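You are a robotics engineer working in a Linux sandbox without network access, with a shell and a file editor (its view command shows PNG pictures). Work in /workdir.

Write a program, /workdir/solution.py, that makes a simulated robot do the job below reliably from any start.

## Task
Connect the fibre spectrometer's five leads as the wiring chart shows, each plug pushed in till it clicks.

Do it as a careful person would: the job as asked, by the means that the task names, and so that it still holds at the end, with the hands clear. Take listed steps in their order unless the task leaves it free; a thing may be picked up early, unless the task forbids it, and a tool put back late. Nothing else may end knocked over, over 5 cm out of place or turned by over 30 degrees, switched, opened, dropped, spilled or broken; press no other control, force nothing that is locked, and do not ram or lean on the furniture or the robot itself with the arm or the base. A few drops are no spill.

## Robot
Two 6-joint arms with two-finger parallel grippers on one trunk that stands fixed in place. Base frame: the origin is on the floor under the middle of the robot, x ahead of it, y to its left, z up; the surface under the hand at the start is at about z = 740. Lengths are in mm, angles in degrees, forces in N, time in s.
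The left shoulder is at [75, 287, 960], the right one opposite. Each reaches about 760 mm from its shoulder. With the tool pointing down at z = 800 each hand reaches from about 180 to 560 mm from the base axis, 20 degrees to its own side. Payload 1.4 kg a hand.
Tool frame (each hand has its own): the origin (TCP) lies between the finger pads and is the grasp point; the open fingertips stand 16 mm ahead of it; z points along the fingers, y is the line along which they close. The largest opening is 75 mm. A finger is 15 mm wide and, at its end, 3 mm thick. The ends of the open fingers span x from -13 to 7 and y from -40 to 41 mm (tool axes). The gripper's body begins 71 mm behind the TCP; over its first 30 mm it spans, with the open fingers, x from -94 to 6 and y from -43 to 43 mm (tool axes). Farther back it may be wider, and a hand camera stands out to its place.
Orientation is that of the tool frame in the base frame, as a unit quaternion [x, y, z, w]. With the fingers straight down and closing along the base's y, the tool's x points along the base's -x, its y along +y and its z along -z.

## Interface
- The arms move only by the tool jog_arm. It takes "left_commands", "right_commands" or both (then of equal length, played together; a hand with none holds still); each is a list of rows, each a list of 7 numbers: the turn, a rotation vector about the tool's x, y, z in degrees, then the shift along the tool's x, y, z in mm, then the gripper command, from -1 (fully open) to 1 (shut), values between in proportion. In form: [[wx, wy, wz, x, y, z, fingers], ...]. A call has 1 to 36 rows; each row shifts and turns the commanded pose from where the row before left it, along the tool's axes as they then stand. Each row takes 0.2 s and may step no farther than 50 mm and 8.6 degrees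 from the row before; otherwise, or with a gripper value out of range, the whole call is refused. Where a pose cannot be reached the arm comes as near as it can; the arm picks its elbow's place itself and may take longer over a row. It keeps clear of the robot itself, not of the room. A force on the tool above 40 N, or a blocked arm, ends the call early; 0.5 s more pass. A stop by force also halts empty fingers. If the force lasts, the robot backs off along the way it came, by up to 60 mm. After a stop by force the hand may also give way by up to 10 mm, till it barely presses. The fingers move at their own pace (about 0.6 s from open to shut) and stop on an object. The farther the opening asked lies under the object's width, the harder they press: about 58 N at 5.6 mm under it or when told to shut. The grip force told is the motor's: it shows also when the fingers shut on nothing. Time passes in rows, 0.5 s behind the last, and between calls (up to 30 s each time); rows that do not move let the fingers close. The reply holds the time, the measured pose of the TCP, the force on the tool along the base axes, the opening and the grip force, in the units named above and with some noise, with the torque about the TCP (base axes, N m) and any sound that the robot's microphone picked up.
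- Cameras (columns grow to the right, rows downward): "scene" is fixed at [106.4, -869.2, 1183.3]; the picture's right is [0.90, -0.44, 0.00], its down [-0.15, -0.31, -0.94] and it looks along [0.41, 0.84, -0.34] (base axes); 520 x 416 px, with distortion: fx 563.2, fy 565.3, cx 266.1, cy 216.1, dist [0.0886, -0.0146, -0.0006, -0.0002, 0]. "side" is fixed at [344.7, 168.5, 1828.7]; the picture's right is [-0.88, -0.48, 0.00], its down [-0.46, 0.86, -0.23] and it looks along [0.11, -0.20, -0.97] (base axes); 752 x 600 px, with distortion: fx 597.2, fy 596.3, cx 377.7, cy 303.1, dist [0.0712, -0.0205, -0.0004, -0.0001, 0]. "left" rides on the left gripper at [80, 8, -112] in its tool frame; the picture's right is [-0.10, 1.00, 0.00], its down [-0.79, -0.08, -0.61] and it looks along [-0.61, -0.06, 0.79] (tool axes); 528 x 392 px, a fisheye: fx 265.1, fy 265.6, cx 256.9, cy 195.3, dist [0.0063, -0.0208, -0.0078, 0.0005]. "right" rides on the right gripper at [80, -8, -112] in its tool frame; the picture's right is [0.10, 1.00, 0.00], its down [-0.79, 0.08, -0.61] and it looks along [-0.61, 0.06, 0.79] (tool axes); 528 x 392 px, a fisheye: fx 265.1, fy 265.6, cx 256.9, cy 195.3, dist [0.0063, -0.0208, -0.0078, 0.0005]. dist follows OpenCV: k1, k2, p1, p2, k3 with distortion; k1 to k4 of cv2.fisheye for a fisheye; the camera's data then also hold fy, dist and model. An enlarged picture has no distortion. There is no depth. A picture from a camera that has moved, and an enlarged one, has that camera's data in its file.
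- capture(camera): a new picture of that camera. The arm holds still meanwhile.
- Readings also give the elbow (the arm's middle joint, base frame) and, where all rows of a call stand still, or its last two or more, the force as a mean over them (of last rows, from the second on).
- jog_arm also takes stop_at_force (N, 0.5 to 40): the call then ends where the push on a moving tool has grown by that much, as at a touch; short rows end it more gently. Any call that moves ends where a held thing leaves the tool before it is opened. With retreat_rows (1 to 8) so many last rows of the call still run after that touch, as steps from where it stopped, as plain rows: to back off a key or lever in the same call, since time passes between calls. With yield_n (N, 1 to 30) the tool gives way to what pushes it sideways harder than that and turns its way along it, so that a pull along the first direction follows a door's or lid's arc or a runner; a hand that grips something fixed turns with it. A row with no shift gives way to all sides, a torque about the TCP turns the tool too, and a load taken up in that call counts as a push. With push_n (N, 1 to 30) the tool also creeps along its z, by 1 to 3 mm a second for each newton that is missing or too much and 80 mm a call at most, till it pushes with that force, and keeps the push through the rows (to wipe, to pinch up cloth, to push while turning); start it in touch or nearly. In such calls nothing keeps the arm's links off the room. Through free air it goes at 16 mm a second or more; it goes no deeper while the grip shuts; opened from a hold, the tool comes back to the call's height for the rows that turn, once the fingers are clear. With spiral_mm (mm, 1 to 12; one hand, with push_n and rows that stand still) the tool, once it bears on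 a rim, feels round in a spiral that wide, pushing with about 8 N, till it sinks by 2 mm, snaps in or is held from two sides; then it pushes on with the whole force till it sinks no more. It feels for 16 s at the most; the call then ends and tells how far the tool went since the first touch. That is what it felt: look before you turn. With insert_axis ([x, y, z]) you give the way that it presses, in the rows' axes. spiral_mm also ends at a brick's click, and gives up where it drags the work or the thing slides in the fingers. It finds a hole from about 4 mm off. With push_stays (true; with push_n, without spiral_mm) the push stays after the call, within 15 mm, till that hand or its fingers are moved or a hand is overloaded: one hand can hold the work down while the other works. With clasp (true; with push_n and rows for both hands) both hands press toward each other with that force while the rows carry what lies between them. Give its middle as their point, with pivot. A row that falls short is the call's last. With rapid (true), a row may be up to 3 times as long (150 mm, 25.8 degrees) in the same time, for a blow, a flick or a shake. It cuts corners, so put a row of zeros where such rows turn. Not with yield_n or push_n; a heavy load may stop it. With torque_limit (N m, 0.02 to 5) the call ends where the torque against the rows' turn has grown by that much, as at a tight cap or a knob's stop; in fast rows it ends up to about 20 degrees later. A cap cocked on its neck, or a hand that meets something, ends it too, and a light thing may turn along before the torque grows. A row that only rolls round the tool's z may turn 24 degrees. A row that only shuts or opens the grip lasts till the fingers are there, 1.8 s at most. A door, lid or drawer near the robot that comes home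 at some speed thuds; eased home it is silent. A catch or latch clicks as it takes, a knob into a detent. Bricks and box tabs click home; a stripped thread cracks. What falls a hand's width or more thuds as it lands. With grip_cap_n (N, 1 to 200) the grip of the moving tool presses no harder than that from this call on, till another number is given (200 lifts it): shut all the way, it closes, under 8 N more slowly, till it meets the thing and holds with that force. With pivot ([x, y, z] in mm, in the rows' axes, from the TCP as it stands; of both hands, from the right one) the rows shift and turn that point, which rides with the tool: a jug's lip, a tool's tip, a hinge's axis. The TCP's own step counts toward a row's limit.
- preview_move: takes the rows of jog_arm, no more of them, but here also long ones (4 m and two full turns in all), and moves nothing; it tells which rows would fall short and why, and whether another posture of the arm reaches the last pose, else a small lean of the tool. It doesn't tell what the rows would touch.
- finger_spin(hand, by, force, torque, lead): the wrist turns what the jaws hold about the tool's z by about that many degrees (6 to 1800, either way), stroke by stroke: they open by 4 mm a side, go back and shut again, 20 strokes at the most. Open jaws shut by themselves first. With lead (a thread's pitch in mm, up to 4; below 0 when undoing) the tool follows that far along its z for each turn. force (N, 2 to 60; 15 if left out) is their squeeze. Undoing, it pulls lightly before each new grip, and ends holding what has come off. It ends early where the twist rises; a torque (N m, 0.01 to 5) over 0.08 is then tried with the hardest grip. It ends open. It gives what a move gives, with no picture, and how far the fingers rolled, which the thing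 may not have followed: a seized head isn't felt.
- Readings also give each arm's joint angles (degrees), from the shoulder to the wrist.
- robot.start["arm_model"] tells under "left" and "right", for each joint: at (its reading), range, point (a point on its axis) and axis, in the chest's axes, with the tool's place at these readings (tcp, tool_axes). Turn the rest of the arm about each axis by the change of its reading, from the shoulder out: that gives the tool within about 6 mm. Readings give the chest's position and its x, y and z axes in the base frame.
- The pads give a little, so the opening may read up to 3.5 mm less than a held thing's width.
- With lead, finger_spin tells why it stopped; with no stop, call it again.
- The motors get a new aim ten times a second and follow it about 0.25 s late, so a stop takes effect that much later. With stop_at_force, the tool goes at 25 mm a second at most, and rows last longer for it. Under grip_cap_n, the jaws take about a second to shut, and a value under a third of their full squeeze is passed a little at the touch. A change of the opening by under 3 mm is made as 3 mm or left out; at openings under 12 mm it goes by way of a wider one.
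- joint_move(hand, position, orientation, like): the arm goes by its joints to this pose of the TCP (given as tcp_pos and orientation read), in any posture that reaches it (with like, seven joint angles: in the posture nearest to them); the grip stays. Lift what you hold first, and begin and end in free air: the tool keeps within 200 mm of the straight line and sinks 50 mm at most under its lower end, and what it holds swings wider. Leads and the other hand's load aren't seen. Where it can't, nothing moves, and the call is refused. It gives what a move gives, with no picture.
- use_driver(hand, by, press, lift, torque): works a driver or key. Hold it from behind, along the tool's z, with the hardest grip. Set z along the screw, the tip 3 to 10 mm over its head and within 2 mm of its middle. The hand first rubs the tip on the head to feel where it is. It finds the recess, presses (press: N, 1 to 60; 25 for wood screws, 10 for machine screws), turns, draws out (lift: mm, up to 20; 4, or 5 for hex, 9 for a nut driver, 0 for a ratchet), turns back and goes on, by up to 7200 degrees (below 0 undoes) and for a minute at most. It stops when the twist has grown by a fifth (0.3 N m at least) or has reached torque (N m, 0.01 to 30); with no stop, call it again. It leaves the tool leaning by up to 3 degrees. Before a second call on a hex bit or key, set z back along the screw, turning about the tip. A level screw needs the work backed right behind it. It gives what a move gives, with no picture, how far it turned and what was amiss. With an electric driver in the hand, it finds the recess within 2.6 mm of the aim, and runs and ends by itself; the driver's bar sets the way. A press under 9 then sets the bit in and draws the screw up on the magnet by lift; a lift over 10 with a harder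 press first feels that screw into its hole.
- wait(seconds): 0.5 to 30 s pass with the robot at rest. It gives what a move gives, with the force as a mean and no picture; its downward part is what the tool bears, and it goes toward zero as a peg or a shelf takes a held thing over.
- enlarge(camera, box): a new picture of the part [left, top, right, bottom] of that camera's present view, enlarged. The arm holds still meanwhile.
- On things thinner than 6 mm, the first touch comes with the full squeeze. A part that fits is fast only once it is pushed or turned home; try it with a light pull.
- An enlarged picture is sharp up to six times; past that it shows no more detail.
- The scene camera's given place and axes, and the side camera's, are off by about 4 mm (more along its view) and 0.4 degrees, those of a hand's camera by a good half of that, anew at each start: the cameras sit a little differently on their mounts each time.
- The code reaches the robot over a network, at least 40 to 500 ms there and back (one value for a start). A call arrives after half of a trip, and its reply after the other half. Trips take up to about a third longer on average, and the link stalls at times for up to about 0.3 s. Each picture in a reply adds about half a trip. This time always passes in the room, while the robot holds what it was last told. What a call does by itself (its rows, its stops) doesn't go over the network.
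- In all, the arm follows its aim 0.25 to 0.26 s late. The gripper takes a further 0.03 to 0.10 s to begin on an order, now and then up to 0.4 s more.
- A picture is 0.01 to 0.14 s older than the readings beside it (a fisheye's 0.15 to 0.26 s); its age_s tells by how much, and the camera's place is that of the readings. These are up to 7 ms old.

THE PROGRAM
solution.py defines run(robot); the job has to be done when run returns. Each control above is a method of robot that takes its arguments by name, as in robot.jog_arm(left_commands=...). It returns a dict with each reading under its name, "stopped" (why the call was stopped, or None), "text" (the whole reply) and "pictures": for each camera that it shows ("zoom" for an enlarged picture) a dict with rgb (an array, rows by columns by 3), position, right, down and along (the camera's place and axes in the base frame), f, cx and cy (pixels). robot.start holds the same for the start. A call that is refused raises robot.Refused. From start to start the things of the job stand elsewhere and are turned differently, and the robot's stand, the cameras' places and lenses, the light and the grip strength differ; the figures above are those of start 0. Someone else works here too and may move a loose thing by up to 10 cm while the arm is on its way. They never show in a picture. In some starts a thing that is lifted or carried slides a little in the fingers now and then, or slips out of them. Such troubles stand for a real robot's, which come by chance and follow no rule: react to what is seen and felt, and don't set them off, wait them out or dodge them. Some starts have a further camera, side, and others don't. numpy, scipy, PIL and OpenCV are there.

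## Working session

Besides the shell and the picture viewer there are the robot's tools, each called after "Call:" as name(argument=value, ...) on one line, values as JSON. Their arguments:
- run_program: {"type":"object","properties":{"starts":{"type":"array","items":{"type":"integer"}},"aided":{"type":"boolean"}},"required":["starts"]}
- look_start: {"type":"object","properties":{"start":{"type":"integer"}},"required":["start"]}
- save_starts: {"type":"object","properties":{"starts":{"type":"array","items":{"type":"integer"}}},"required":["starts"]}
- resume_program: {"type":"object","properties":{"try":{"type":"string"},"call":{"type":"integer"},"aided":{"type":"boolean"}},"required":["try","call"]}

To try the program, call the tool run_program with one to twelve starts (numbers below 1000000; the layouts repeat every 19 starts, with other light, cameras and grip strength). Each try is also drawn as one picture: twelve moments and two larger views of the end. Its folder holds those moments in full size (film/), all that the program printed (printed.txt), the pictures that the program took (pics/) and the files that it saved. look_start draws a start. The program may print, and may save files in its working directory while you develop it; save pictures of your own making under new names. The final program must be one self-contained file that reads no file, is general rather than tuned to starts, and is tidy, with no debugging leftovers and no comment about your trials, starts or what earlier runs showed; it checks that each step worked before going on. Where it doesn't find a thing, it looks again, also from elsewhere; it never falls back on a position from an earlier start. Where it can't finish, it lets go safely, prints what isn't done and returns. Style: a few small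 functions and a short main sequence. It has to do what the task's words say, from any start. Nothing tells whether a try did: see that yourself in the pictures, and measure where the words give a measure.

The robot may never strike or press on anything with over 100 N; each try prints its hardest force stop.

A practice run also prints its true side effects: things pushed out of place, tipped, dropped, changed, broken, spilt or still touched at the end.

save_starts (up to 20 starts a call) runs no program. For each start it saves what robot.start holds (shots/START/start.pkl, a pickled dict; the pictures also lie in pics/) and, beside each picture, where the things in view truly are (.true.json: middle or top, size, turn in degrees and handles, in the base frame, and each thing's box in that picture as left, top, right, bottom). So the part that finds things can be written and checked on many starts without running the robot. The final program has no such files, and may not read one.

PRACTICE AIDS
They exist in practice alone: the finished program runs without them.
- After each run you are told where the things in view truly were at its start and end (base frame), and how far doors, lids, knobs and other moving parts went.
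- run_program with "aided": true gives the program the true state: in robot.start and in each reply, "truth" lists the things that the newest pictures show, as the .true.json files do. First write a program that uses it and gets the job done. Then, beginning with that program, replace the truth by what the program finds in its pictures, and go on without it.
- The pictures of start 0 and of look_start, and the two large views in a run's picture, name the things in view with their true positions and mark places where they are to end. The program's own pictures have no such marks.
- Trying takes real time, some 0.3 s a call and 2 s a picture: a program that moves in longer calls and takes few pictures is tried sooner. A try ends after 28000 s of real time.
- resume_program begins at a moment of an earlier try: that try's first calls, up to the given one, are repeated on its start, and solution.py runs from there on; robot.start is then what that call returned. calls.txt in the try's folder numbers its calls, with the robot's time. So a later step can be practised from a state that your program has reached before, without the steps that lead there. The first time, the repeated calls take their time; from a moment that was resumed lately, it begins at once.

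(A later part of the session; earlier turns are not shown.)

```bash
cd /workdir && ls runs/003_start0; cut -c1-190 runs/003_start0/printed.txt | sed 's/ gap 75..//; s/  */ /g'; cat > dev/grid.py <<'E'
import sys,cv2,numpy as np
def grid(ims,cols,w,h,out):
    def pad(i):
        if i.ndim==2: i=cv2.cvtColor(i,cv2.COLOR_GRAY2BGR)
        s=min(w/i.shape[1],h/i.shape[0]); i=cv2.resize(i,(int(i.shape[1]*s),int(i.shape[0]*s)),interpolation=cv2.INTER_AREA if s<1 else cv2.INTER_CUBIC); o=np.zeros((h,w,3),np.uint8); o[:i.shape[0],:i.shape[1]]=i; return o
    ims=[pad(i) for i in ims]
    while len(ims)%cols: ims.append(ims[0]*0)
    cv2.imwrite(out,np.vstack([np.hstack(ims[i:i+cols]) for i in range(0,len(ims),cols)]))
if __name__=='__main__':
    grid([cv2.imread(f) for f in sys.argv[4:]],int(sys.argv[1]),int(sys.argv[2]),int(sys.argv[3]),'/workdir/view/a.jpg')
E
python3 dev/grid.py 4 440 326 $(ls runs/003_start0/pics/*right.png | tail -12)
```

```text
calls.txt
data.pkl
film
film.png
pics
printed.txt
solution.py
 left t 3.0 cmd [330. 400. 950.] err [-1.8 -0.3 0.8] [-0.1 0.1 0.3] F [-1.8, -0.6, -0.5] q [-21.5, -4.7, 0.0, 115.5, 50.6, 82.9, -20.0] 
 right t 5.2 cmd [ 430. -300. 900.] err [-1. 0.6 1.7] [-0.3 0.1 -0.2] F [0.1, 0.6, 0.6] q [0.2, 3.4, 0.0, 123.6, 18.1, 90.4, 0.2] 
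 right t 7.5 cmd [ 430. -150. 900.] err [0. 1.8 1. ] [ 0. -0. 0.3] F [1.6, 1.2, 0.9] q [26.0, 11.4, 0.0, 114.2, 22.2, 104.5, 21.6] 
 right t 9.8 cmd [430. 0. 900.] err [0.2 0.7 0.3] [-0. 0.1 0.1] F [-1.5, -1.8, 0.0] q [44.0, 30.5, 0.0, 86.9, 35.8, 113.3, 38.2] 
 right t 11.9 cmd [490. 0. 810.] err [-0.2 -1.3 -0.6] [-0.1 0.1 -0.3] F [-1.3, -0.8, -0.7] q [39.0, 46.7, 0.0, 81.7, 23.3, 111.4, 33.8] 
 right t 14.1 cmd [ 490. -100. 810.] err [-1.2 0. -0.9] [-0.3 0.2 -0.3] F [1.5, 1.0, -0.4] q [28.5, 35.5, 0.0, 102.2, 11.0, 106.2, 24.2] 
 right t 16.2 cmd [ 490. -200. 810.] err [-0.5 -0.5 -0.1] [-0.1 0.2 -0.3] F [1.1, 0.2, 0.2] q [15.1, 28.7, 0.0, 114.0, 3.6, 98.9, 12.7] 
 right t 18.3 cmd [ 490. -300. 810.] err [-1.1 0.8 -0.3] [-0.1 0.2 -0.4] F [0.6, -0.1, -1.3] q [0.2, 26.2, 0.0, 118.3, 0.6, 90.4, 0.4] 
 right t 20.6 cmd [ 490. -300. 810.] err [0.2 0.7 1.3] [-0.2 -0.2 -0.3] F [-1.5, 0.3, 0.7] q [-3.6, 27.4, 0.0, 115.4, 5.3, 74.4, -24.0] 
 right t 23.7 cmd [ 490. -300. 810.] err [ 0. -0.2 0.8] [ 0.3 -0.1 0.3] F [-1.0, -0.3, 0.2] q [3.6, 27.5, 0.0, 115.5, 5.3, 105.6, 24.0] 
 right t 26.0 cmd [ 420. -200. 810.] err [ 1.7 -0.6 0.7] [-0.2 -0. -0.3] F [-1.0, 0.1, 0.0] q [16.1, 24.9, 0.0, 114.6, 21.2, 95.7, 15.4] 
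 right t 28.6 cmd [ 420. -200. 810.] err [-0.1 0.1 0.1] [ 0.2 0.1 -0.1] F [0.4, -0.3, 0.2] q [20.9, 15.5, 0.0, 146.2, -29.7, 105.8, 13.9] 
 right t 30.9 cmd [ 520. -200. 900.] err [-1.1 0.5 1.5] [-0.2 -0. -0.3] F [-2.4, 0.2, -0.5] q [12.8, 37.1, 0.0, 73.1, 50.3, 94.6, 12.3] 
taken 24.403890132904053
 right t 33.0 cmd [ 490. -200. 810.] err [0.9 1.3 1.2] [-0.1 0.1 -0. ] F [1.4, -0.2, 0.0] q [15.3, 28.7, 0.0, 113.6, 3.8, 98.8, 12.6] 
[0, 0, 0] right t 33.8 cmd [ 490. -200. 810.] err [0.9 1.3 1.2] [-0. 0.1 0.1] F [0.9, 0.6, -0.6] q [15.3, 28.7, 0.0, 113.6, 3.8, 98.8, 12.6] 
[0, 1, 0] right t 34.6 cmd [ 490. -199. 810.] err [0.8 0.3 1.1] [-0. 0.1 0.1] F [1.5, -0.1, -0.1] q [15.3, 28.7, 0.0, 113.6, 3.8, 98.8, 12.6] 
[0, 1, 0] right t 35.4 cmd [ 490. -198. 810.] err [-0.4 0.8 0.1] [-0.1 0.2 -0. ] F [-0.4, -0.3, 0.0] q [15.5, 28.8, 0.0, 113.8, 3.7, 98.9, 12.8] 
[0, 1, 0] right t 36.2 cmd [ 490. -197. 810.] err [-0.4 -0.2 0.1] [-0.1 0.2 -0. ] F [-0.4, -0.2, -0.3] q [15.6, 28.8, 0.0, 113.8, 3.7, 98.9, 12.8] 
[0, 1, 0] right t 37.0 cmd [ 490. -196. 810.] err [-0.2 -0.1 -0.1] [-0.2 0.1 -0.1] F [-0.2, -0.8, 0.2] q [15.7, 28.9, 0.0, 113.6, 3.6, 99.0, 12.9] 
[0, 1, 0] right t 37.9 cmd [ 490. -195. 810.] err [0.3 0. 0.1] [-0.1 0.1 -0. ] F [-1.8, -0.2, 0.3] q [15.8, 28.9, 0.0, 113.5, 3.7, 99.1, 13.0] 
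[0, -1, 0] right t 38.6 cmd [ 490. -196. 810.] err [1. 0.1 0.9] [-0.1 -0. -0. ] F [-0.2, 0.4, 0.2] q [15.7, 28.9, 0.0, 113.5, 3.7, 99.0, 13.0] 
[0, -1, 0] right t 39.5 cmd [ 490. -197. 810.] err [1.4 0.7 0.7] [-0.1 -0. -0.1] F [0.6, -0.2, -0.7] q [15.6, 28.9, 0.0, 113.5, 3.7, 99.0, 13.0] 
[0, -1, 0] right t 40.3 cmd [ 490. -198. 810.] err [0.4 0.3 0.2] [-0.2 0.1 -0.2] F [2.0, 0.8, -0.7] q [15.5, 28.9, 0.0, 113.6, 3.7, 99.0, 12.9] 
[0, -1, 0] right t 41.1 cmd [ 490. -199. 810.] err [1.1 0. 0.4] [-0.2 0.1 -0.2] F [0.8, 0.1, -0.2] q [15.3, 28.9, 0.0, 113.6, 3.7, 98.9, 12.7] 
[0, -1, 0] right t 41.9 cmd [ 490. -200. 810.] err [-0.3 -0.4 -0.1] [-0.3 0.3 -0.3] F [0.9, 1.2, -0.7] q [15.1, 28.7, 0.0, 113.9, 3.6, 98.8, 12.6] 
[0, 0, 1] right t 42.7 cmd [ 490. -200. 811.] err [-0.2 0. 0. ] [-0.2 0.2 -0.1] F [1.0, 0.2, -0.2] q [15.2, 28.6, 0.0, 113.9, 3.7, 98.9, 12.6] 
[0, 0, 1] right t 43.5 cmd [ 490. -200. 812.] err [ 0.3 -0.6 -0.5] [-0.2 0.1 -0.2] F [-0.2, -0.1, -0.8] q [15.1, 28.5, 0.0, 113.8, 3.8, 98.8, 12.5] 
[0, 0, 1] right t 44.3 cmd [ 490. -200. 813.] err [ 0.6 0.1 -0.6] [-0.2 0.1 -0.2] F [-0.6, 0.0, -1.2] q [15.2, 28.5, 0.0, 113.6, 4.0, 98.8, 12.5] 
[0, 0, 1] right t 45.1 cmd [ 490. -200. 814.] err [ 0.5 -0.2 -0.7] [-0.2 0.1 -0.2] F [0.3, 0.3, -0.3] q [15.1, 28.3, 0.0, 113.6, 4.1, 98.8, 12.5] 
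[0, 0, 2] right t 45.9 cmd [ 490. -200. 816.] err [ 0.5 -0.1 -0.2] [-0.2 0.1 -0.1] F [-1.6, -0.6, 0.2] q [15.1, 27.9, 0.0, 113.6, 4.5, 98.8, 12.5] 
[0, 0, 2] right t 46.7 cmd [ 490. -200. 818.] err [ 0.3 -0.1 -0.8] [-0.2 0.1 -0.1] F [1.1, -0.4, -1.1] q [15.1, 27.8, 0.0, 113.4, 4.8, 98.8, 12.5] 
[0, 0, 2] right t 47.5 cmd [ 490. -200. 820.] err [ 0.4 -0.2 -0.5] [-0.2 0.1 -0.2] F [-2.1, -0.4, -0.6] q [15.1, 27.5, 0.0, 113.3, 5.3, 98.8, 12.5] 
[0, 0, -2] right t 48.3 cmd [ 490. -200. 818.] err [ 0.6 -0.2 1.3] [-0.2 -0. -0.2] F [0.2, 0.7, 0.5] q [15.1, 27.5, 0.0, 113.3, 5.2, 98.8, 12.5] 
[0, 0, -2] right t 49.1 cmd [ 490. -200. 816.] err [0.3 0.1 0.9] [-0.2 0.1 -0.2] F [0.4, -0.1, 1.1] q [15.2, 27.8, 0.0, 113.5, 4.8, 98.8, 12.5] 
[0, 0, -2] right t 50.0 cmd [ 490. -200. 814.] err [0.1 0. 1.8] [-0.2 0.1 -0.2] F [-0.7, -0.4, 0.8] q [15.2, 28.0, 0.0, 113.6, 4.6, 98.8, 12.5] 
[0, 0, -2] right t 50.8 cmd [ 490. -200. 812.] err [0.6 0.8 1.3] [-0.2 0.1 -0.1] F [0.2, -0.1, 0.2] q [15.3, 28.4, 0.0, 113.6, 4.2, 98.8, 12.5] 
[2, 0, 0] right t 51.6 cmd [ 492. -200. 812.] err [-0.5 -0.4 0.5] [-0.2 0.2 -0.1] F [-2.1, -0.4, 0.6] q [15.1, 28.6, 0.0, 113.4, 4.1, 98.8, 12.5] 
[2, 0, 0] right t 52.4 cmd [ 494. -200. 812.] err [ 0.4 -0.4 0.8] [-0.2 -0. -0.2] F [-0.5, -0.5, -0.2] q [15.0, 29.0, 0.0, 112.8, 4.2, 98.8, 12.5] 
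[2, 0, 0] right t 53.2 cmd [ 496. -200. 812.] err [0. 0.2 1.4] [-0.1 -0.2 -0.1] F [-1.3, 0.7, -0.1] q [15.0, 29.2, 0.0, 112.4, 4.3, 98.8, 12.5] 
[2, 0, 0] right t 54.0 cmd [ 498. -200. 812.] err [ 0.1 -0.1 1.7] [-0.1 -0.2 -0.1] F [-1.7, -0.4, 0.3] q [14.9, 29.5, 0.0, 111.8, 4.5, 98.7, 12.3] 
[-2, 0, 0] right t 54.8 cmd [ 496. -200. 812.] err [0.4 0. 0.3] [-0.2 0.1 -0.1] F [1.2, 0.8, -0.6] q [15.0, 29.4, 0.0, 112.2, 4.4, 98.7, 12.4] 
[-2, 0, 0] right t 55.6 cmd [ 494. -200. 812.] err [-0.4 -0.5 -0.5] [-0.2 0.3 -0.2] F [1.6, 0.5, -0.5] q [15.0, 29.2, 0.0, 112.7, 4.3, 98.7, 12.4] 
[-2, 0, 0] right t 56.4 cmd [ 492. -200. 812.] err [ 0.2 -0.1 0.1] [-0.2 0.2 -0.1] F [1.8, 0.2, -0.5] q [15.1, 28.8, 0.0, 113.2, 4.2, 98.7, 12.4] 
 left t 61.0 cmd [430. 300. 900.] err [ 0.4 -0.4 3. ] [ 0. 0.2 -0.5] F [0.2, -0.8, -0.4] q [0.0, 3.7, 0.0, 123.0, 18.5, 89.7, -0.4] 
 left t 63.4 cmd [430. 150. 900.] err [-0.4 -0.2 0.2] [-0.3 -0.3 -0.1] F [-1.3, 0.7, -1.0] q [25.7, 11.0, 0.0, 115.0, 21.4, 104.3, 21.6] 
 left t 65.7 cmd [430. 0. 900.] err [-0.9 0.9 3.1] [-0.2 -0.2 -0.1] F [-1.5, 1.9, -0.1] q [43.9, 29.7, 0.0, 87.6, 35.6, 113.3, 38.2] 
 left t 67.8 cmd [490. 0. 810.] err [-1.7 0.8 4.3] [-0.1 -0.2 0.3] F [-0.8, 0.5, 0.6] q [39.1, 45.8, 0.0, 82.3, 23.3, 111.4, 33.9] 
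 left t 69.9 cmd [490. 100. 810.] err [-0.6 2.4 0.7] [ 0. -0.1 0.4] F [1.4, -0.8, -1.1] q [28.2, 35.0, 0.0, 102.7, 10.6, 105.9, 24.0] 
 left t 72.0 cmd [490. 200. 810.] err [-0.7 1.5 -3.5] [ 0. -0. 0.4] F [0.8, 0.6, -0.3] q [14.9, 29.0, 0.0, 114.6, 2.4, 98.7, 12.7] 
 left t 74.1 cmd [490. 300. 810.] err [-0.5 -0.1 -1.4] [-0.1 0.1 0.3] F [0.3, 0.2, -1.2] q [0.0, 26.4, 0.0, 118.3, 0.3, 90.1, 0.4] 
 left t 76.4 cmd [490. 300. 810.] err [-0.1 0.1 1.4] [-0.2 -0.3 -0.4] F [-0.3, 0.8, 0.5] q [3.7, 27.3, 0.0, 115.5, 5.3, 105.7, 24.0] 
 left t 79.6 cmd [490. 300. 810.] err [ 1.1 -0.2 1.4] [ 0. -0.3 0.2] F [-1.4, -1.2, 0.5] q [-3.8, 27.5, 0.0, 115.3, 5.2, 74.1, -24.0] 
 left t 81.9 cmd [420. 200. 810.] err [ 0.9 -0.7 0.7] [-0.3 -0.5 -0.3] F [-1.4, 0.1, -0.1] q [16.2, 24.4, 0.0, 115.5, 20.2, 95.2, 15.0] 
 left t 84.2 cmd [420. 200. 810.] err [ 0.6 -0.3 1.1] [-0.2 -0.1 0.1] F [0.1, 0.3, 1.5] q [20.9, 15.4, 0.0, 146.1, -29.7, 105.7, 13.9] 
 left t 86.5 cmd [520. 200. 900.] err [-0.6 -0.9 0.4] [-0.1 -0. 0.1] F [-3.7, 1.8, -0.1] q [12.8, 37.3, 0.0, 73.0, 50.2, 94.2, 12.1] 
taken 62.89810872077942
 left t 88.6 cmd [490. 200. 810.] err [-1.7 0.6 0.2] [-0.2 0.2 -0.2] F [1.3, -0.7, -0.8] q [15.0, 28.4, 0.0, 114.5, 3.2, 98.3, 12.3] 
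 
```

View /workdir/view/a.jpg

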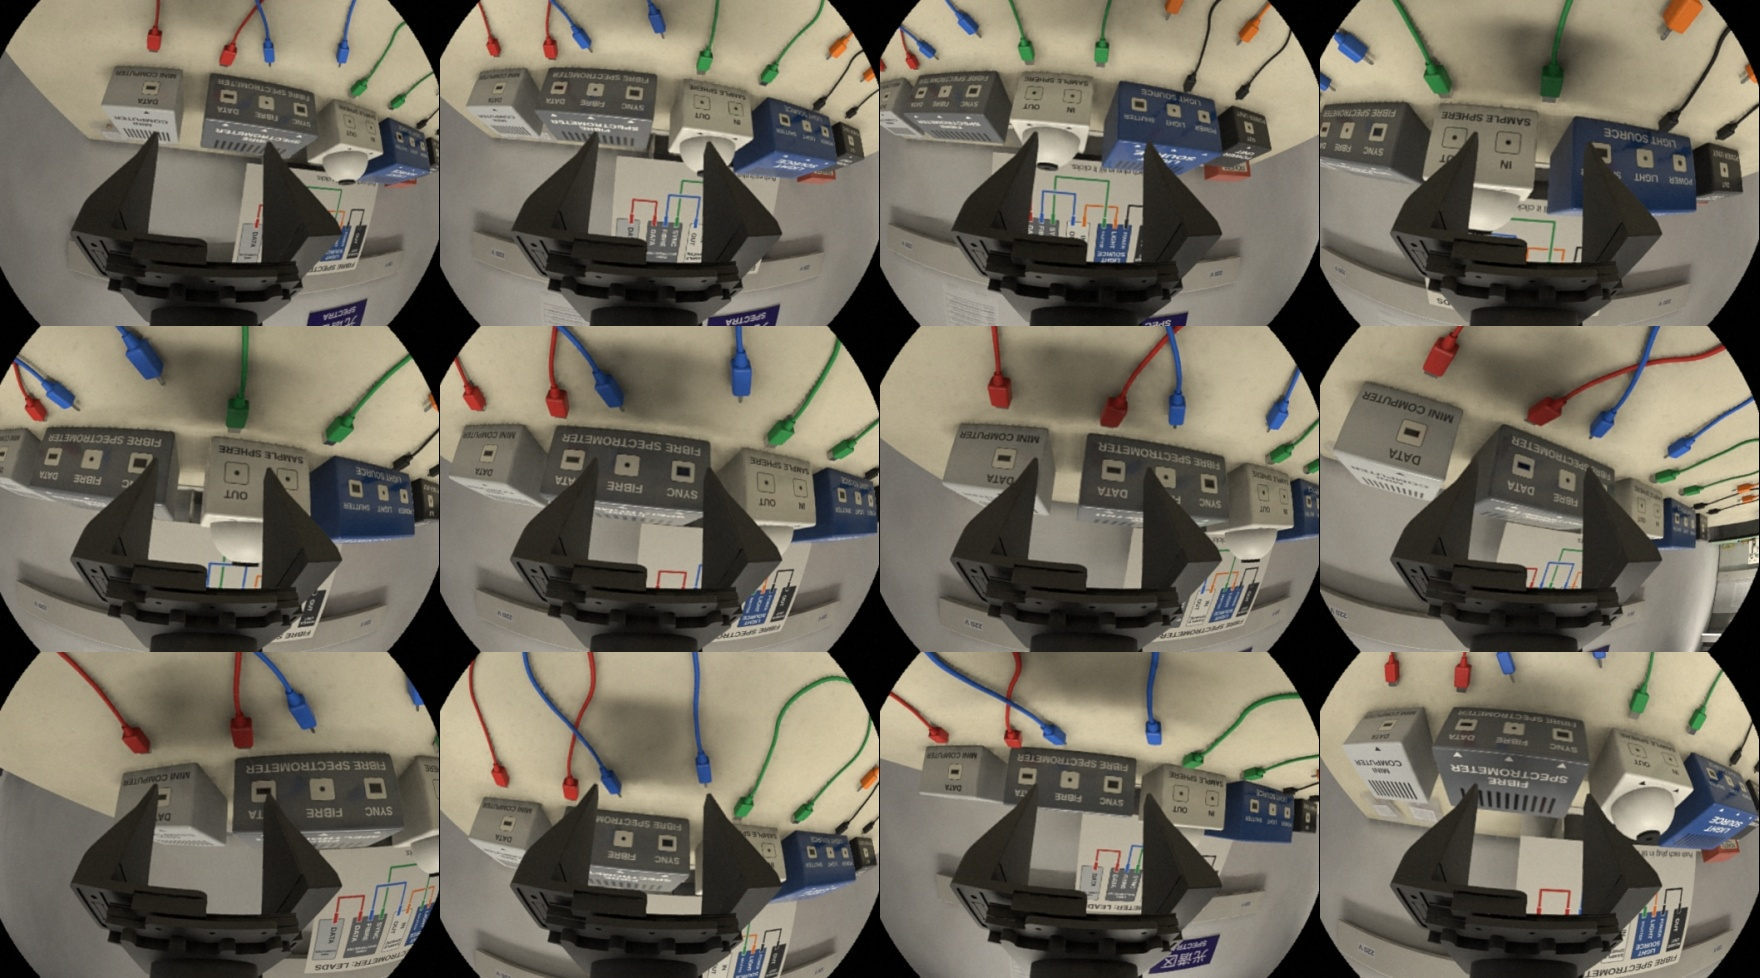

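```bash
cd /workdir && cat > dev/cam.py <<'E'
import numpy as np, cv2, json
from scipy.spatial.transform import Rotation as Rot
class View:
    def __init__(s,pic):
        s.rgb=pic['rgb']; s.f=pic['f']; s.fy=pic.get('fy',pic['f']); s.c=np.array([pic['cx'],pic['cy']]); s.dist=pic.get('dist'); s.model=pic.get('model')
        s.p=np.array(pic['position'],float); s.R=Rot.from_matrix(np.array([pic['right'],pic['down'],pic['along']],float).T).as_matrix()
    def pix(s,X):
        X=np.asarray(X,float)
        if s.model=='fisheye':
            r=np.hypot(X[...,0],X[...,1])+1e-9; t=np.arctan2(r,X[...,2]); k=s.dist
            td=t*(1+k[0]*t**2+k[1]*t**4+k[2]*t**6+k[3]*t**8); xy=X[...,:2]*(td/r)[...,None]
        else:
            xy=X[...,:2]/X[...,2:]
            if s.model=='radial':
                k=s.dist; r2=(xy**2).sum(-1); x,y=xy[...,0],xy[...,1]; g=1+k[0]*r2+k[1]*r2**2
                xy=np.stack([x*g+2*k[2]*x*y+k[3]*(r2+2*x*x),y*g+k[2]*(r2+2*y*y)+2*k[3]*x*y],-1)
        return xy*[s.f,s.fy]+s.c
    def proj(s,P): return s.pix((np.asarray(P,float)-s.p)@s.R)
    def ray(s,uv):
        xy=(np.asarray(uv,float)-s.c)/[s.f,s.fy]
        if s.model=='fisheye':
            td=np.linalg.norm(xy,axis=-1)+1e-9; t=td.copy(); k=s.dist
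            for _ in range(10): t=td/(1+k[0]*t**2+k[1]*t**4+k[2]*t**6+k[3]*t**8)
            d=np.concatenate([xy*(np.sin(t)/td)[...,None],np.cos(t)[...,None]],-1)
        else:
            if s.model=='radial':
                u=xy.copy()
                for _ in range(10):
                    r2=(u**2).sum(-1,keepdims=True); u=xy/(1+s.dist[0]*r2+s.dist[1]*r2**2)
                xy=u
            d=np.concatenate([xy,np.ones_like(xy[...,:1])],-1); d/=np.linalg.norm(d,axis=-1,keepdims=True)
        return d@s.R.T
    def hit(s,uv,p0,n):
        d=s.ray(uv); n=np.asarray(n,float); return s.p+d*(((np.asarray(p0)-s.p)@n)/(d@n))[...,None]
    def sample(s,P):
        uv=s.proj(P).astype(np.float32); return cv2.remap(s.rgb,uv[...,0],uv[...,1],cv2.INTER_CUBIC)
def load(f):
    d=json.load(open(f[:-4]+'.json')); d['rgb']=cv2.imread(f)[...,::-1].copy(); return View(d)
E
cat > dev/rough.py <<'E'
from cam import *
def face(f,off,bl,br,pts):
    v=load(f'/workdir/runs/002_start0/pics/{f}_zoom.png'); k=520/640
    T=lambda p:(np.array(p,float)-off)*k
    a,b=v.hit(T([bl,br]),[0,0,740],[0,0,1]); u=(b-a)/np.linalg.norm(b-a); n=np.cross(u,[0,0,1])
    P=v.hit(T(pts),a,n); m=(a+b)/2
    print(f,'mid',m.round(1),'yaw',np.degrees(np.arctan2(u[0],-u[1])).round(1),'w',np.linalg.norm(b-a).round(1),np.c_[(P-m)@u,P[:,2]-740].round(1).tolist())
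face('003',[1280,0],(1519,305),(1778,513),[(1525,116),(1790,298),(1557,240),(1638,301),(1730,370)])
face('003',[1280,0],(1347,176),(1468,262),[(1470,66),(1372,99),(1433,146)])
face('002',[640,0],(812,298),(970,420),[(810,90),(970,198),(833,231),(882,268),(936,308)])
face('004',[0,520],(120,865),(435,1127),[(143,608),(446,826),(225,806)])
face('002',[640,0],(706,213),(780,264),[(783,115),(748,167)])
E
cd dev && python3 rough.py; cd ..; python3 dev/grid.py 3 528 528 $(ls runs/003_start0/pics/*zoom.png | sed -n '2p;5p;7p;14p;17p;19p')
```

```text
003 mid [ 550.3 -223.9  740. ] yaw 0.7 w 166.7 [[-83.2, 80.4], [81.4, 79.2], [-57.8, 39.3], [-3.2, 38.9], [52.5, 38.6]]
003 mid [546.5 -50.9 740. ] yaw 3.8 w 96.7 [[46.7, 85.1], [-27.7, 44.0], [20.7, 40.8]]
002 mid [548.9 132.9 740. ] yaw 1.4 w 163.3 [[-78.1, 103.1], [82.1, 98.8], [-55.6, 41.7], [-3.3, 40.6], [50.2, 39.8]]
004 mid [ 549.4 -409.9  740. ] yaw -0.4 w 116.5 [[-58.1, 76.6], [49.9, 75.5], [-21.1, 39.6]]
002 mid [548.2 308.9 740. ] yaw 3.6 w 88.5 [[52.4, 78.2], [10.1, 40.3]]
```

View /workdir/view/a.jpg

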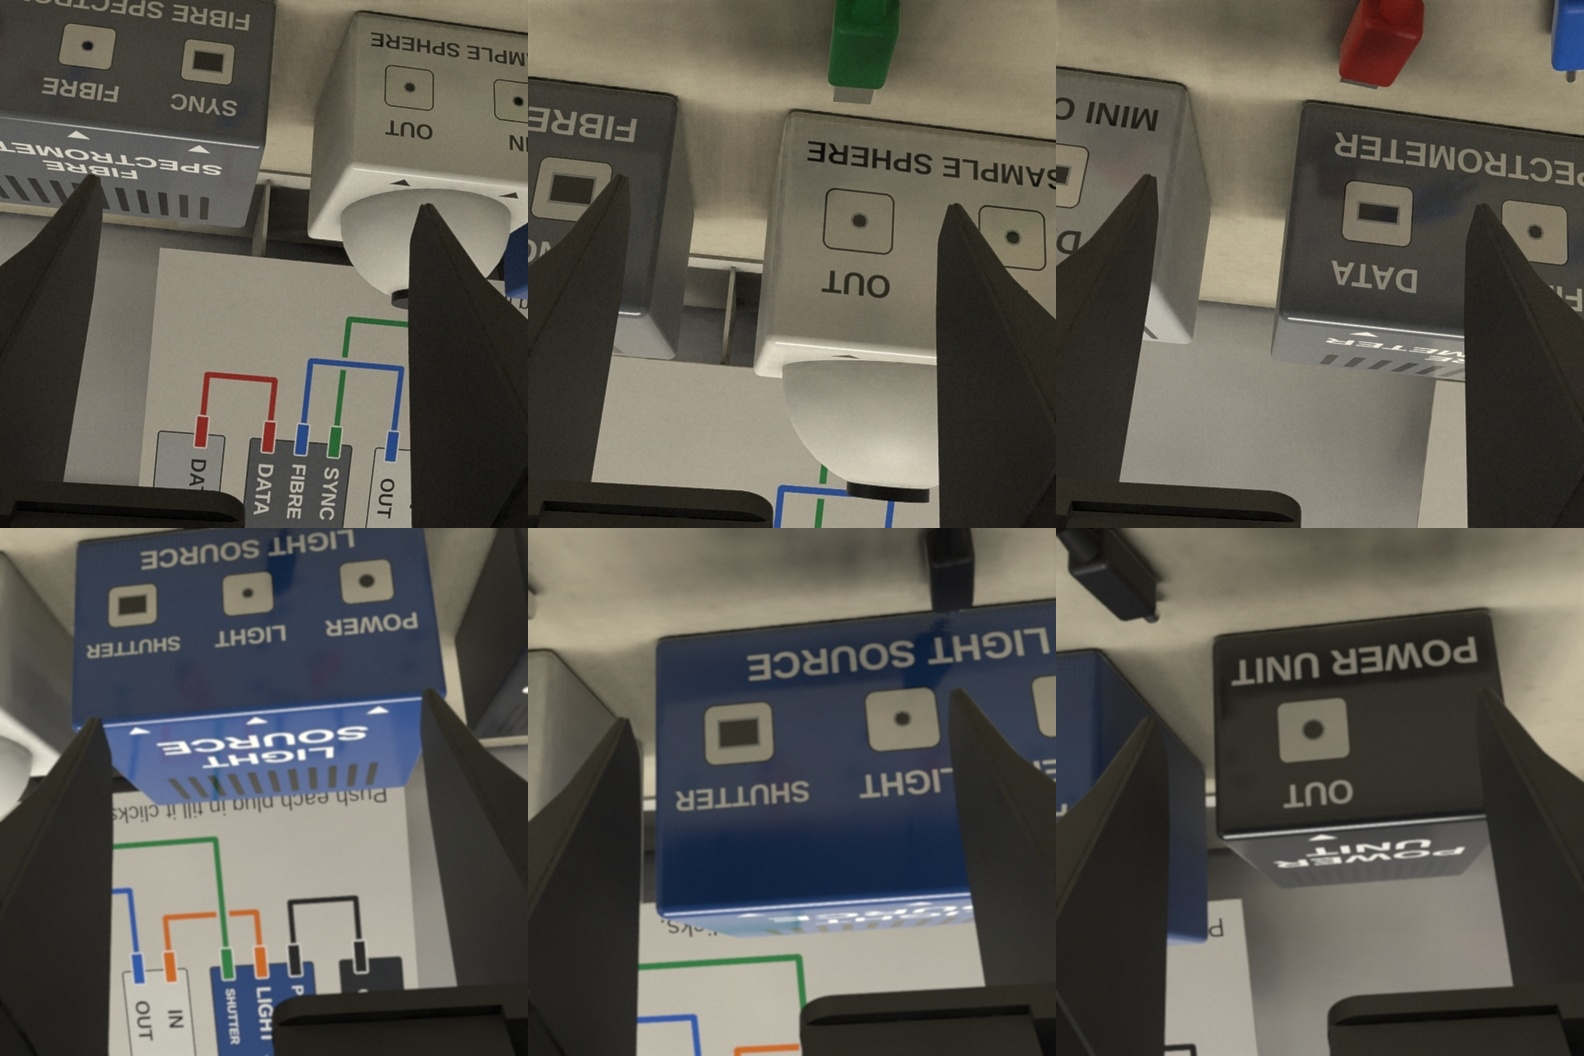

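```bash
cd /workdir/dev && cat > ortho.py <<'E'
from cam import *
from grid import grid
import pickle
ims=[]
for s in range(19):
    d=pickle.load(open(f'../shots/{s}/start.pkl','rb'))
    vs=[View(d['pictures'][c]) for c in ('side','scene')]
    v=min(vs,key=lambda v:v.R[2,2])
    X,Y=np.meshgrid(np.arange(760,440,-1.5),np.arange(600,-600,-1.5),indexing='ij')
    im=v.sample(np.stack([X,Y,X*0+820],-1))[...,::-1].copy()
    for x in (550,600): cv2.line(im,(0,int((760-x)/1.5)),(800,int((760-x)/1.5)),(0,255,255))
    cv2.line(im,(400,0),(400,300),(0,255,255))
    cv2.putText(im,str(s),(5,25),0,1,(0,255,255),2)
    ims.append(im)
grid(ims,2,800,214,'../view/a.jpg')
E
python3 ortho.py
```

```text
(no output)
```

View /workdir/view/a.jpg

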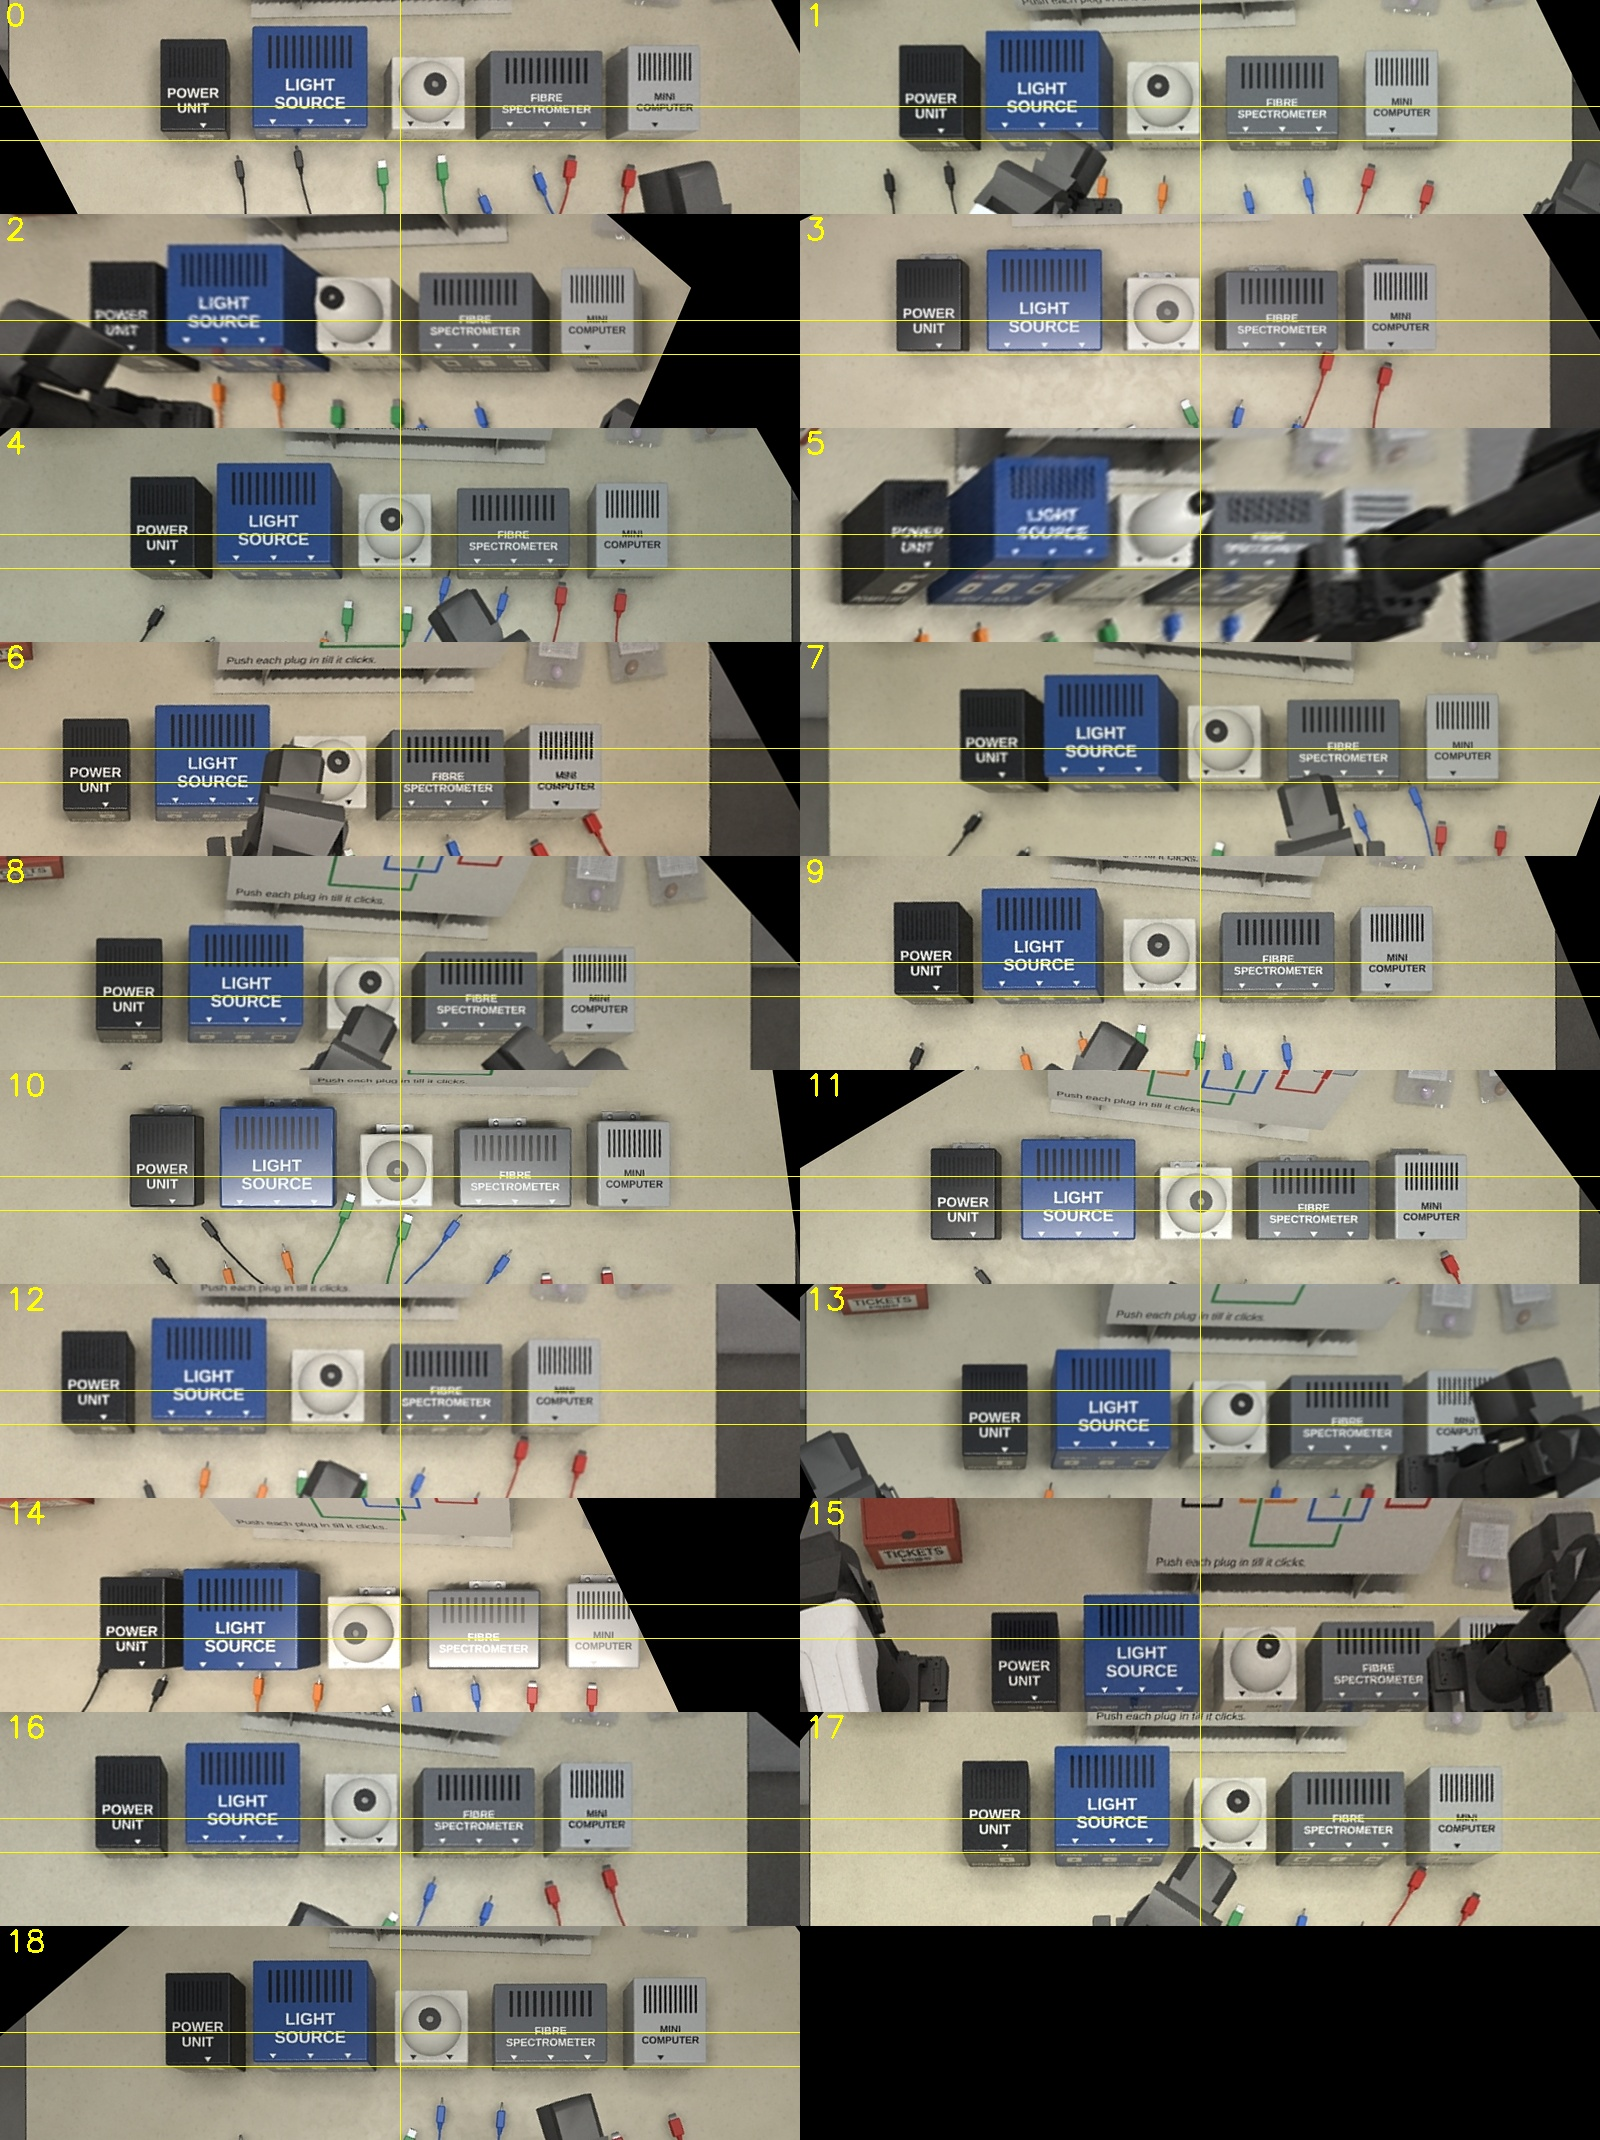

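```bash
cd /workdir/dev && cat > ba.py <<'E'
from cam import *
from grid import grid
import pickle
from scipy.optimize import least_squares
start,data=pickle.load(open('../runs/003_start0/data.pkl','rb'))
X0=555; res=0.4
Z,Y=np.meshgrid(np.arange(880,700,-res),np.arange(420,-520,-res),indexing='ij')
P=np.stack([Z*0+X0,Y,Z],-1)
sift=cv2.SIFT_create(1500,contrastThreshold=0.02)
V=[];F=[]
for i,(side,r,a,b) in enumerate(data):
    for pic in (a,b):
        v=View(pic); im=cv2.cvtColor(v.sample(P),cv2.COLOR_RGB2GRAY)
        m=(np.abs(Y-v.p[1])<(X0-v.p[0])*0.9)&(((P-v.p)@v.R)[...,2]>0)&(im>0)
        k,d=sift.detectAndCompute(im,cv2.erode(m.astype(np.uint8),np.ones((15,15))))
        yz=np.array([[420-q.pt[0]*res,880-q.pt[1]*res] for q in k]); ok=np.array([q.size<14 for q in k])
        yz=yz[ok];d=d[ok]
        V.append(v);F.append((yz,d,v.ray(v.proj(np.c_[yz[:,0]*0+X0,yz]))@v.R))
M=[]
bf=cv2.BFMatcher()
for i in range(len(V)):
    for j in range(i+1,len(V)):
        a,b=F[i],F[j]
        mask=(np.linalg.norm(a[0][:,None]-b[0][None],axis=2)<45).astype(np.uint8)
        if mask.sum()<100: continue
        ms=[m[0] for m in bf.knnMatch(a[1],b[1],2,mask) if len(m)==2 and m[0].distance<0.7*m[1].distance]
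        if len(ms)<25: continue
        ia=np.array([m.queryIdx for m in ms]); ib=np.array([m.trainIdx for m in ms])
        H,inl=cv2.findHomography(a[0][ia],b[0][ib],cv2.RANSAC,0.6)
        inl=inl.ravel()>0
        if i//2==j//2: print('same',i,np.round(np.median(V[i].pix(a[2][ia[inl]])-V[i].pix(b[2][ib[inl]]),0),2),end='; '); continue
        if inl.sum()>=20: M.append((i//2,j//2,a[2][ia[inl]][::2],b[2][ib[inl]][::2]))
print(len(M))
n=len(data)
def poses(x):
    x=x.reshape(n,6); return [(V[2*i].p+x[i,:3],Rot.from_rotvec(x[i,3:],degrees=True).as_matrix()@V[2*i].R) for i in range(n)]
I=np.concatenate([[m[0]]*len(m[2]) for m in M]);J=np.concatenate([[m[1]]*len(m[2]) for m in M]);A=np.vstack([m[2] for m in M]);B=np.vstack([m[3] for m in M])
def hit(p,R,d):
    d=np.einsum('nij,nj->ni',R,d); return (p+d*((X0-p[:,0])/d[:,0])[:,None])[:,1:]
keep=np.ones(len(I),bool)
def f(x):
    ps=poses(x); p=np.array([a for a,b in ps]); R=np.array([b for a,b in ps])
    f.h=hit(p[I],R[I],A)
    return np.r_[((f.h-hit(p[J],R[J],B))*keep[:,None]).ravel(),x*np.tile([.01]*3+[.003]*3,n)]
s=least_squares(f,np.zeros(n*6),loss='soft_l1',f_scale=.3,max_nfev=25)
keep=(f.h[:,1]<815)&(f.h[:,1]>738)
s=least_squares(f,s.x,loss='cauchy',f_scale=.2,max_nfev=15)
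print(np.median(np.abs(s.fun)))
ps=poses(s.x)
pickle.dump(ps,open('ba.pkl','wb'))
for i,(p,R) in enumerate(ps):
    side,r=data[i][:2]; v=V[2*i]; t=np.array(r[side+'_tcp_pos']); Rt=Rot.from_quat(r[side+'_orientation']).as_matrix()
    dR=R@v.R.T; w=Rot.from_matrix(dR).as_rotvec(degrees=True)
    print(side,t.round(),'n',((I==i)|(J==i)).sum(),'dcam',(p-v.p).round(1),'dtcp',(p+dR@(t-v.p)-t).round(1),'w',w.round(1),'wtool',(Rt.T@w).round(1))
E
time python3 ba.py
```

```text
same 0 [-0.46 -0.56]; same 2 [-1.   -1.16]; same 4 [-0.52 -0.49]; same 6 [-0.45 -0.62]; same 8 [-0.5  -0.48]; same 10 [-0.55 -0.61]; same 12 [-0.61 -0.65]; same 14 [-0.49 -0.65]; same 16 [-0.49 -0.55]; same 18 [-0.56 -0.56]; same 20 [-0.99 -0.23]; same 22 [-0.5  -0.54]; same 24 [-0.46 -0.51]; same 26 [-0.51 -0.49]; same 28 [-0.49 -0.54]; same 30 [-0.27 -0.52]; same 32 [-0.62 -0.57]; same 34 [-0.53 -0.58]; same 36 [-0.53 -0.58]; same 40 [-0.49 -0.46]; same 44 [-0.59 -0.63]; same 46 [-0.42 -0.53]; 206
0.0
right [ 429. -299.  902.] n 751 dcam [0.5 0.  0.1] dtcp [0.5 0.1 0.1] w [ 0. -0.  0.] wtool [-0. -0.  0.]
right [ 430. -148.  901.] n 746 dcam [0.6 0.  0. ] dtcp [0.7 0.  0. ] w [ 0. -0.  0.] wtool [-0. -0.  0.]
right [430.   1. 900.] n 543 dcam [-0.  -0.   0.1] dtcp [0.  0.  0.1] w [ 0. -0.  0.] wtool [-0. -0.  0.]
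right [490.  -1. 809.] n 381 dcam [   0.   -0. -163.] dtcp [   0.     0.  -162.9] w [ 0. -0.  0.] wtool [-0. -0.  0.]
right [ 489. -100.  809.] n 618 dcam [   0.    -0.  -174.6] dtcp [   0.     0.  -174.6] w [ 0. -0.  0.] wtool [-0. -0.  0.]
right [ 490. -200.  810.] n 903 dcam [ 0.  -7.8  0. ] dtcp [ 0.  -7.8  0. ] w [ 0. -0.  0.] wtool [-0. -0.  0.]
right [ 489. -299.  810.] n 621 dcam [ 0. -0. -0.] dtcp [ 0. -0.  0.] w [ 0. -0.  0.] wtool [-0. -0.  0.]
right [ 490. -299.  811.] n 659 dcam [ 0.  79.6  0. ] dtcp [ 0.  79.7  0. ] w [ 0. -0.  0.] wtool [-0. -0.  0.]
right [ 490. -300.  811.] n 620 dcam [ 0.   0.2 -0. ] dtcp [ 0.   0.2 -0. ] w [ 0. -0.  0.] wtool [-0.  0.  0.]
right [ 422. -201.  811.] n 654 dcam [ 0. -0.  0.] dtcp [0. 0. 0.] w [ 0. -0.  0.] wtool [-0. -0.  0.]
right [ 420. -200.  810.] n 962 dcam [-0.   0.   0.6] dtcp [0.  0.  0.7] w [ 0. -0.  0.] wtool [-0. -0.  0.]
right [ 519. -200.  902.] n 332 dcam [-0.  0. -0.] dtcp [0. 0. 0.] w [ 0. -0.  0.] wtool [-0. -0.  0.]
left [430. 300. 903.] n 208 dcam [-0.   0.5 63.7] dtcp [ 0.   0.5 63.7] w [ 0. -0. -0.] wtool [-0. -0.  0.]
left [430. 150. 900.] n 452 dcam [ 0.  -0.  24.8] dtcp [ 0.   0.  24.9] w [ 0. -0. -0.] wtool [-0. -0.  0.]
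left [429.   1. 903.] n 321 dcam [ 0.   0.  -5.1] dtcp [ 0.   0.  -5.1] w [ 0. -0. -0.] wtool [-0. -0.  0.]
left [488.   1. 814.] n 239 dcam [   0.     0.  -171.4] dtcp [   0.     0.  -171.4] w [ 0. -0. -0.] wtool [-0. -0.  0.]
left [489. 102. 811.] n 384 dcam [   0.    -0.  -137.1] dtcp [   0.     0.  -137.1] w [ 0. -0. -0.] wtool [-0. -0.  0.]
left [489. 202. 806.] n 349 dcam [  0.    0.  -73.1] dtcp [  0.    0.  -73.1] w [ 0. -0. -0.] wtool [-0. -0.  0.]
left [490. 300. 809.] n 219 dcam [  0.   -0.2 -48.1] dtcp [  0.   -0.2 -48.1] w [ 0. -0. -0.] wtool [-0. -0.  0.]
left [490. 300. 811.] n 255 dcam [  0.    0.  -90.8] dtcp [  0.    0.  -90.8] w [ 0. -0. -0.] wtool [-0. -0.  0.]
left [491. 300. 811.] n 165 dcam [  0.  -70.2 -43.2] dtcp [  0.  -70.2 -43.2] w [ 0. -0. -0.] wtool [-0.  0.  0.]
left [421. 199. 811.] n 279 dcam [ 0. -0. -0.] dtcp [0. 0. 0.] w [ 0. -0. -0.] wtool [-0. -0.  0.]
left [421. 200. 811.] n 507 dcam [ 0.   0.  -0.7] dtcp [ 0.  -0.  -0.7] w [ 0. -0. -0.] wtool [-0. -0.  0.]
left [519. 199. 900.] n 182 dcam [ 0.  -0.  -0.3] dtcp [ 0.   0.  -0.3] w [ 0. -0. -0.] wtool [-0. -0.  0.]
real	0m24.150s
user	0m33.046s
sys	0m0.580s
```

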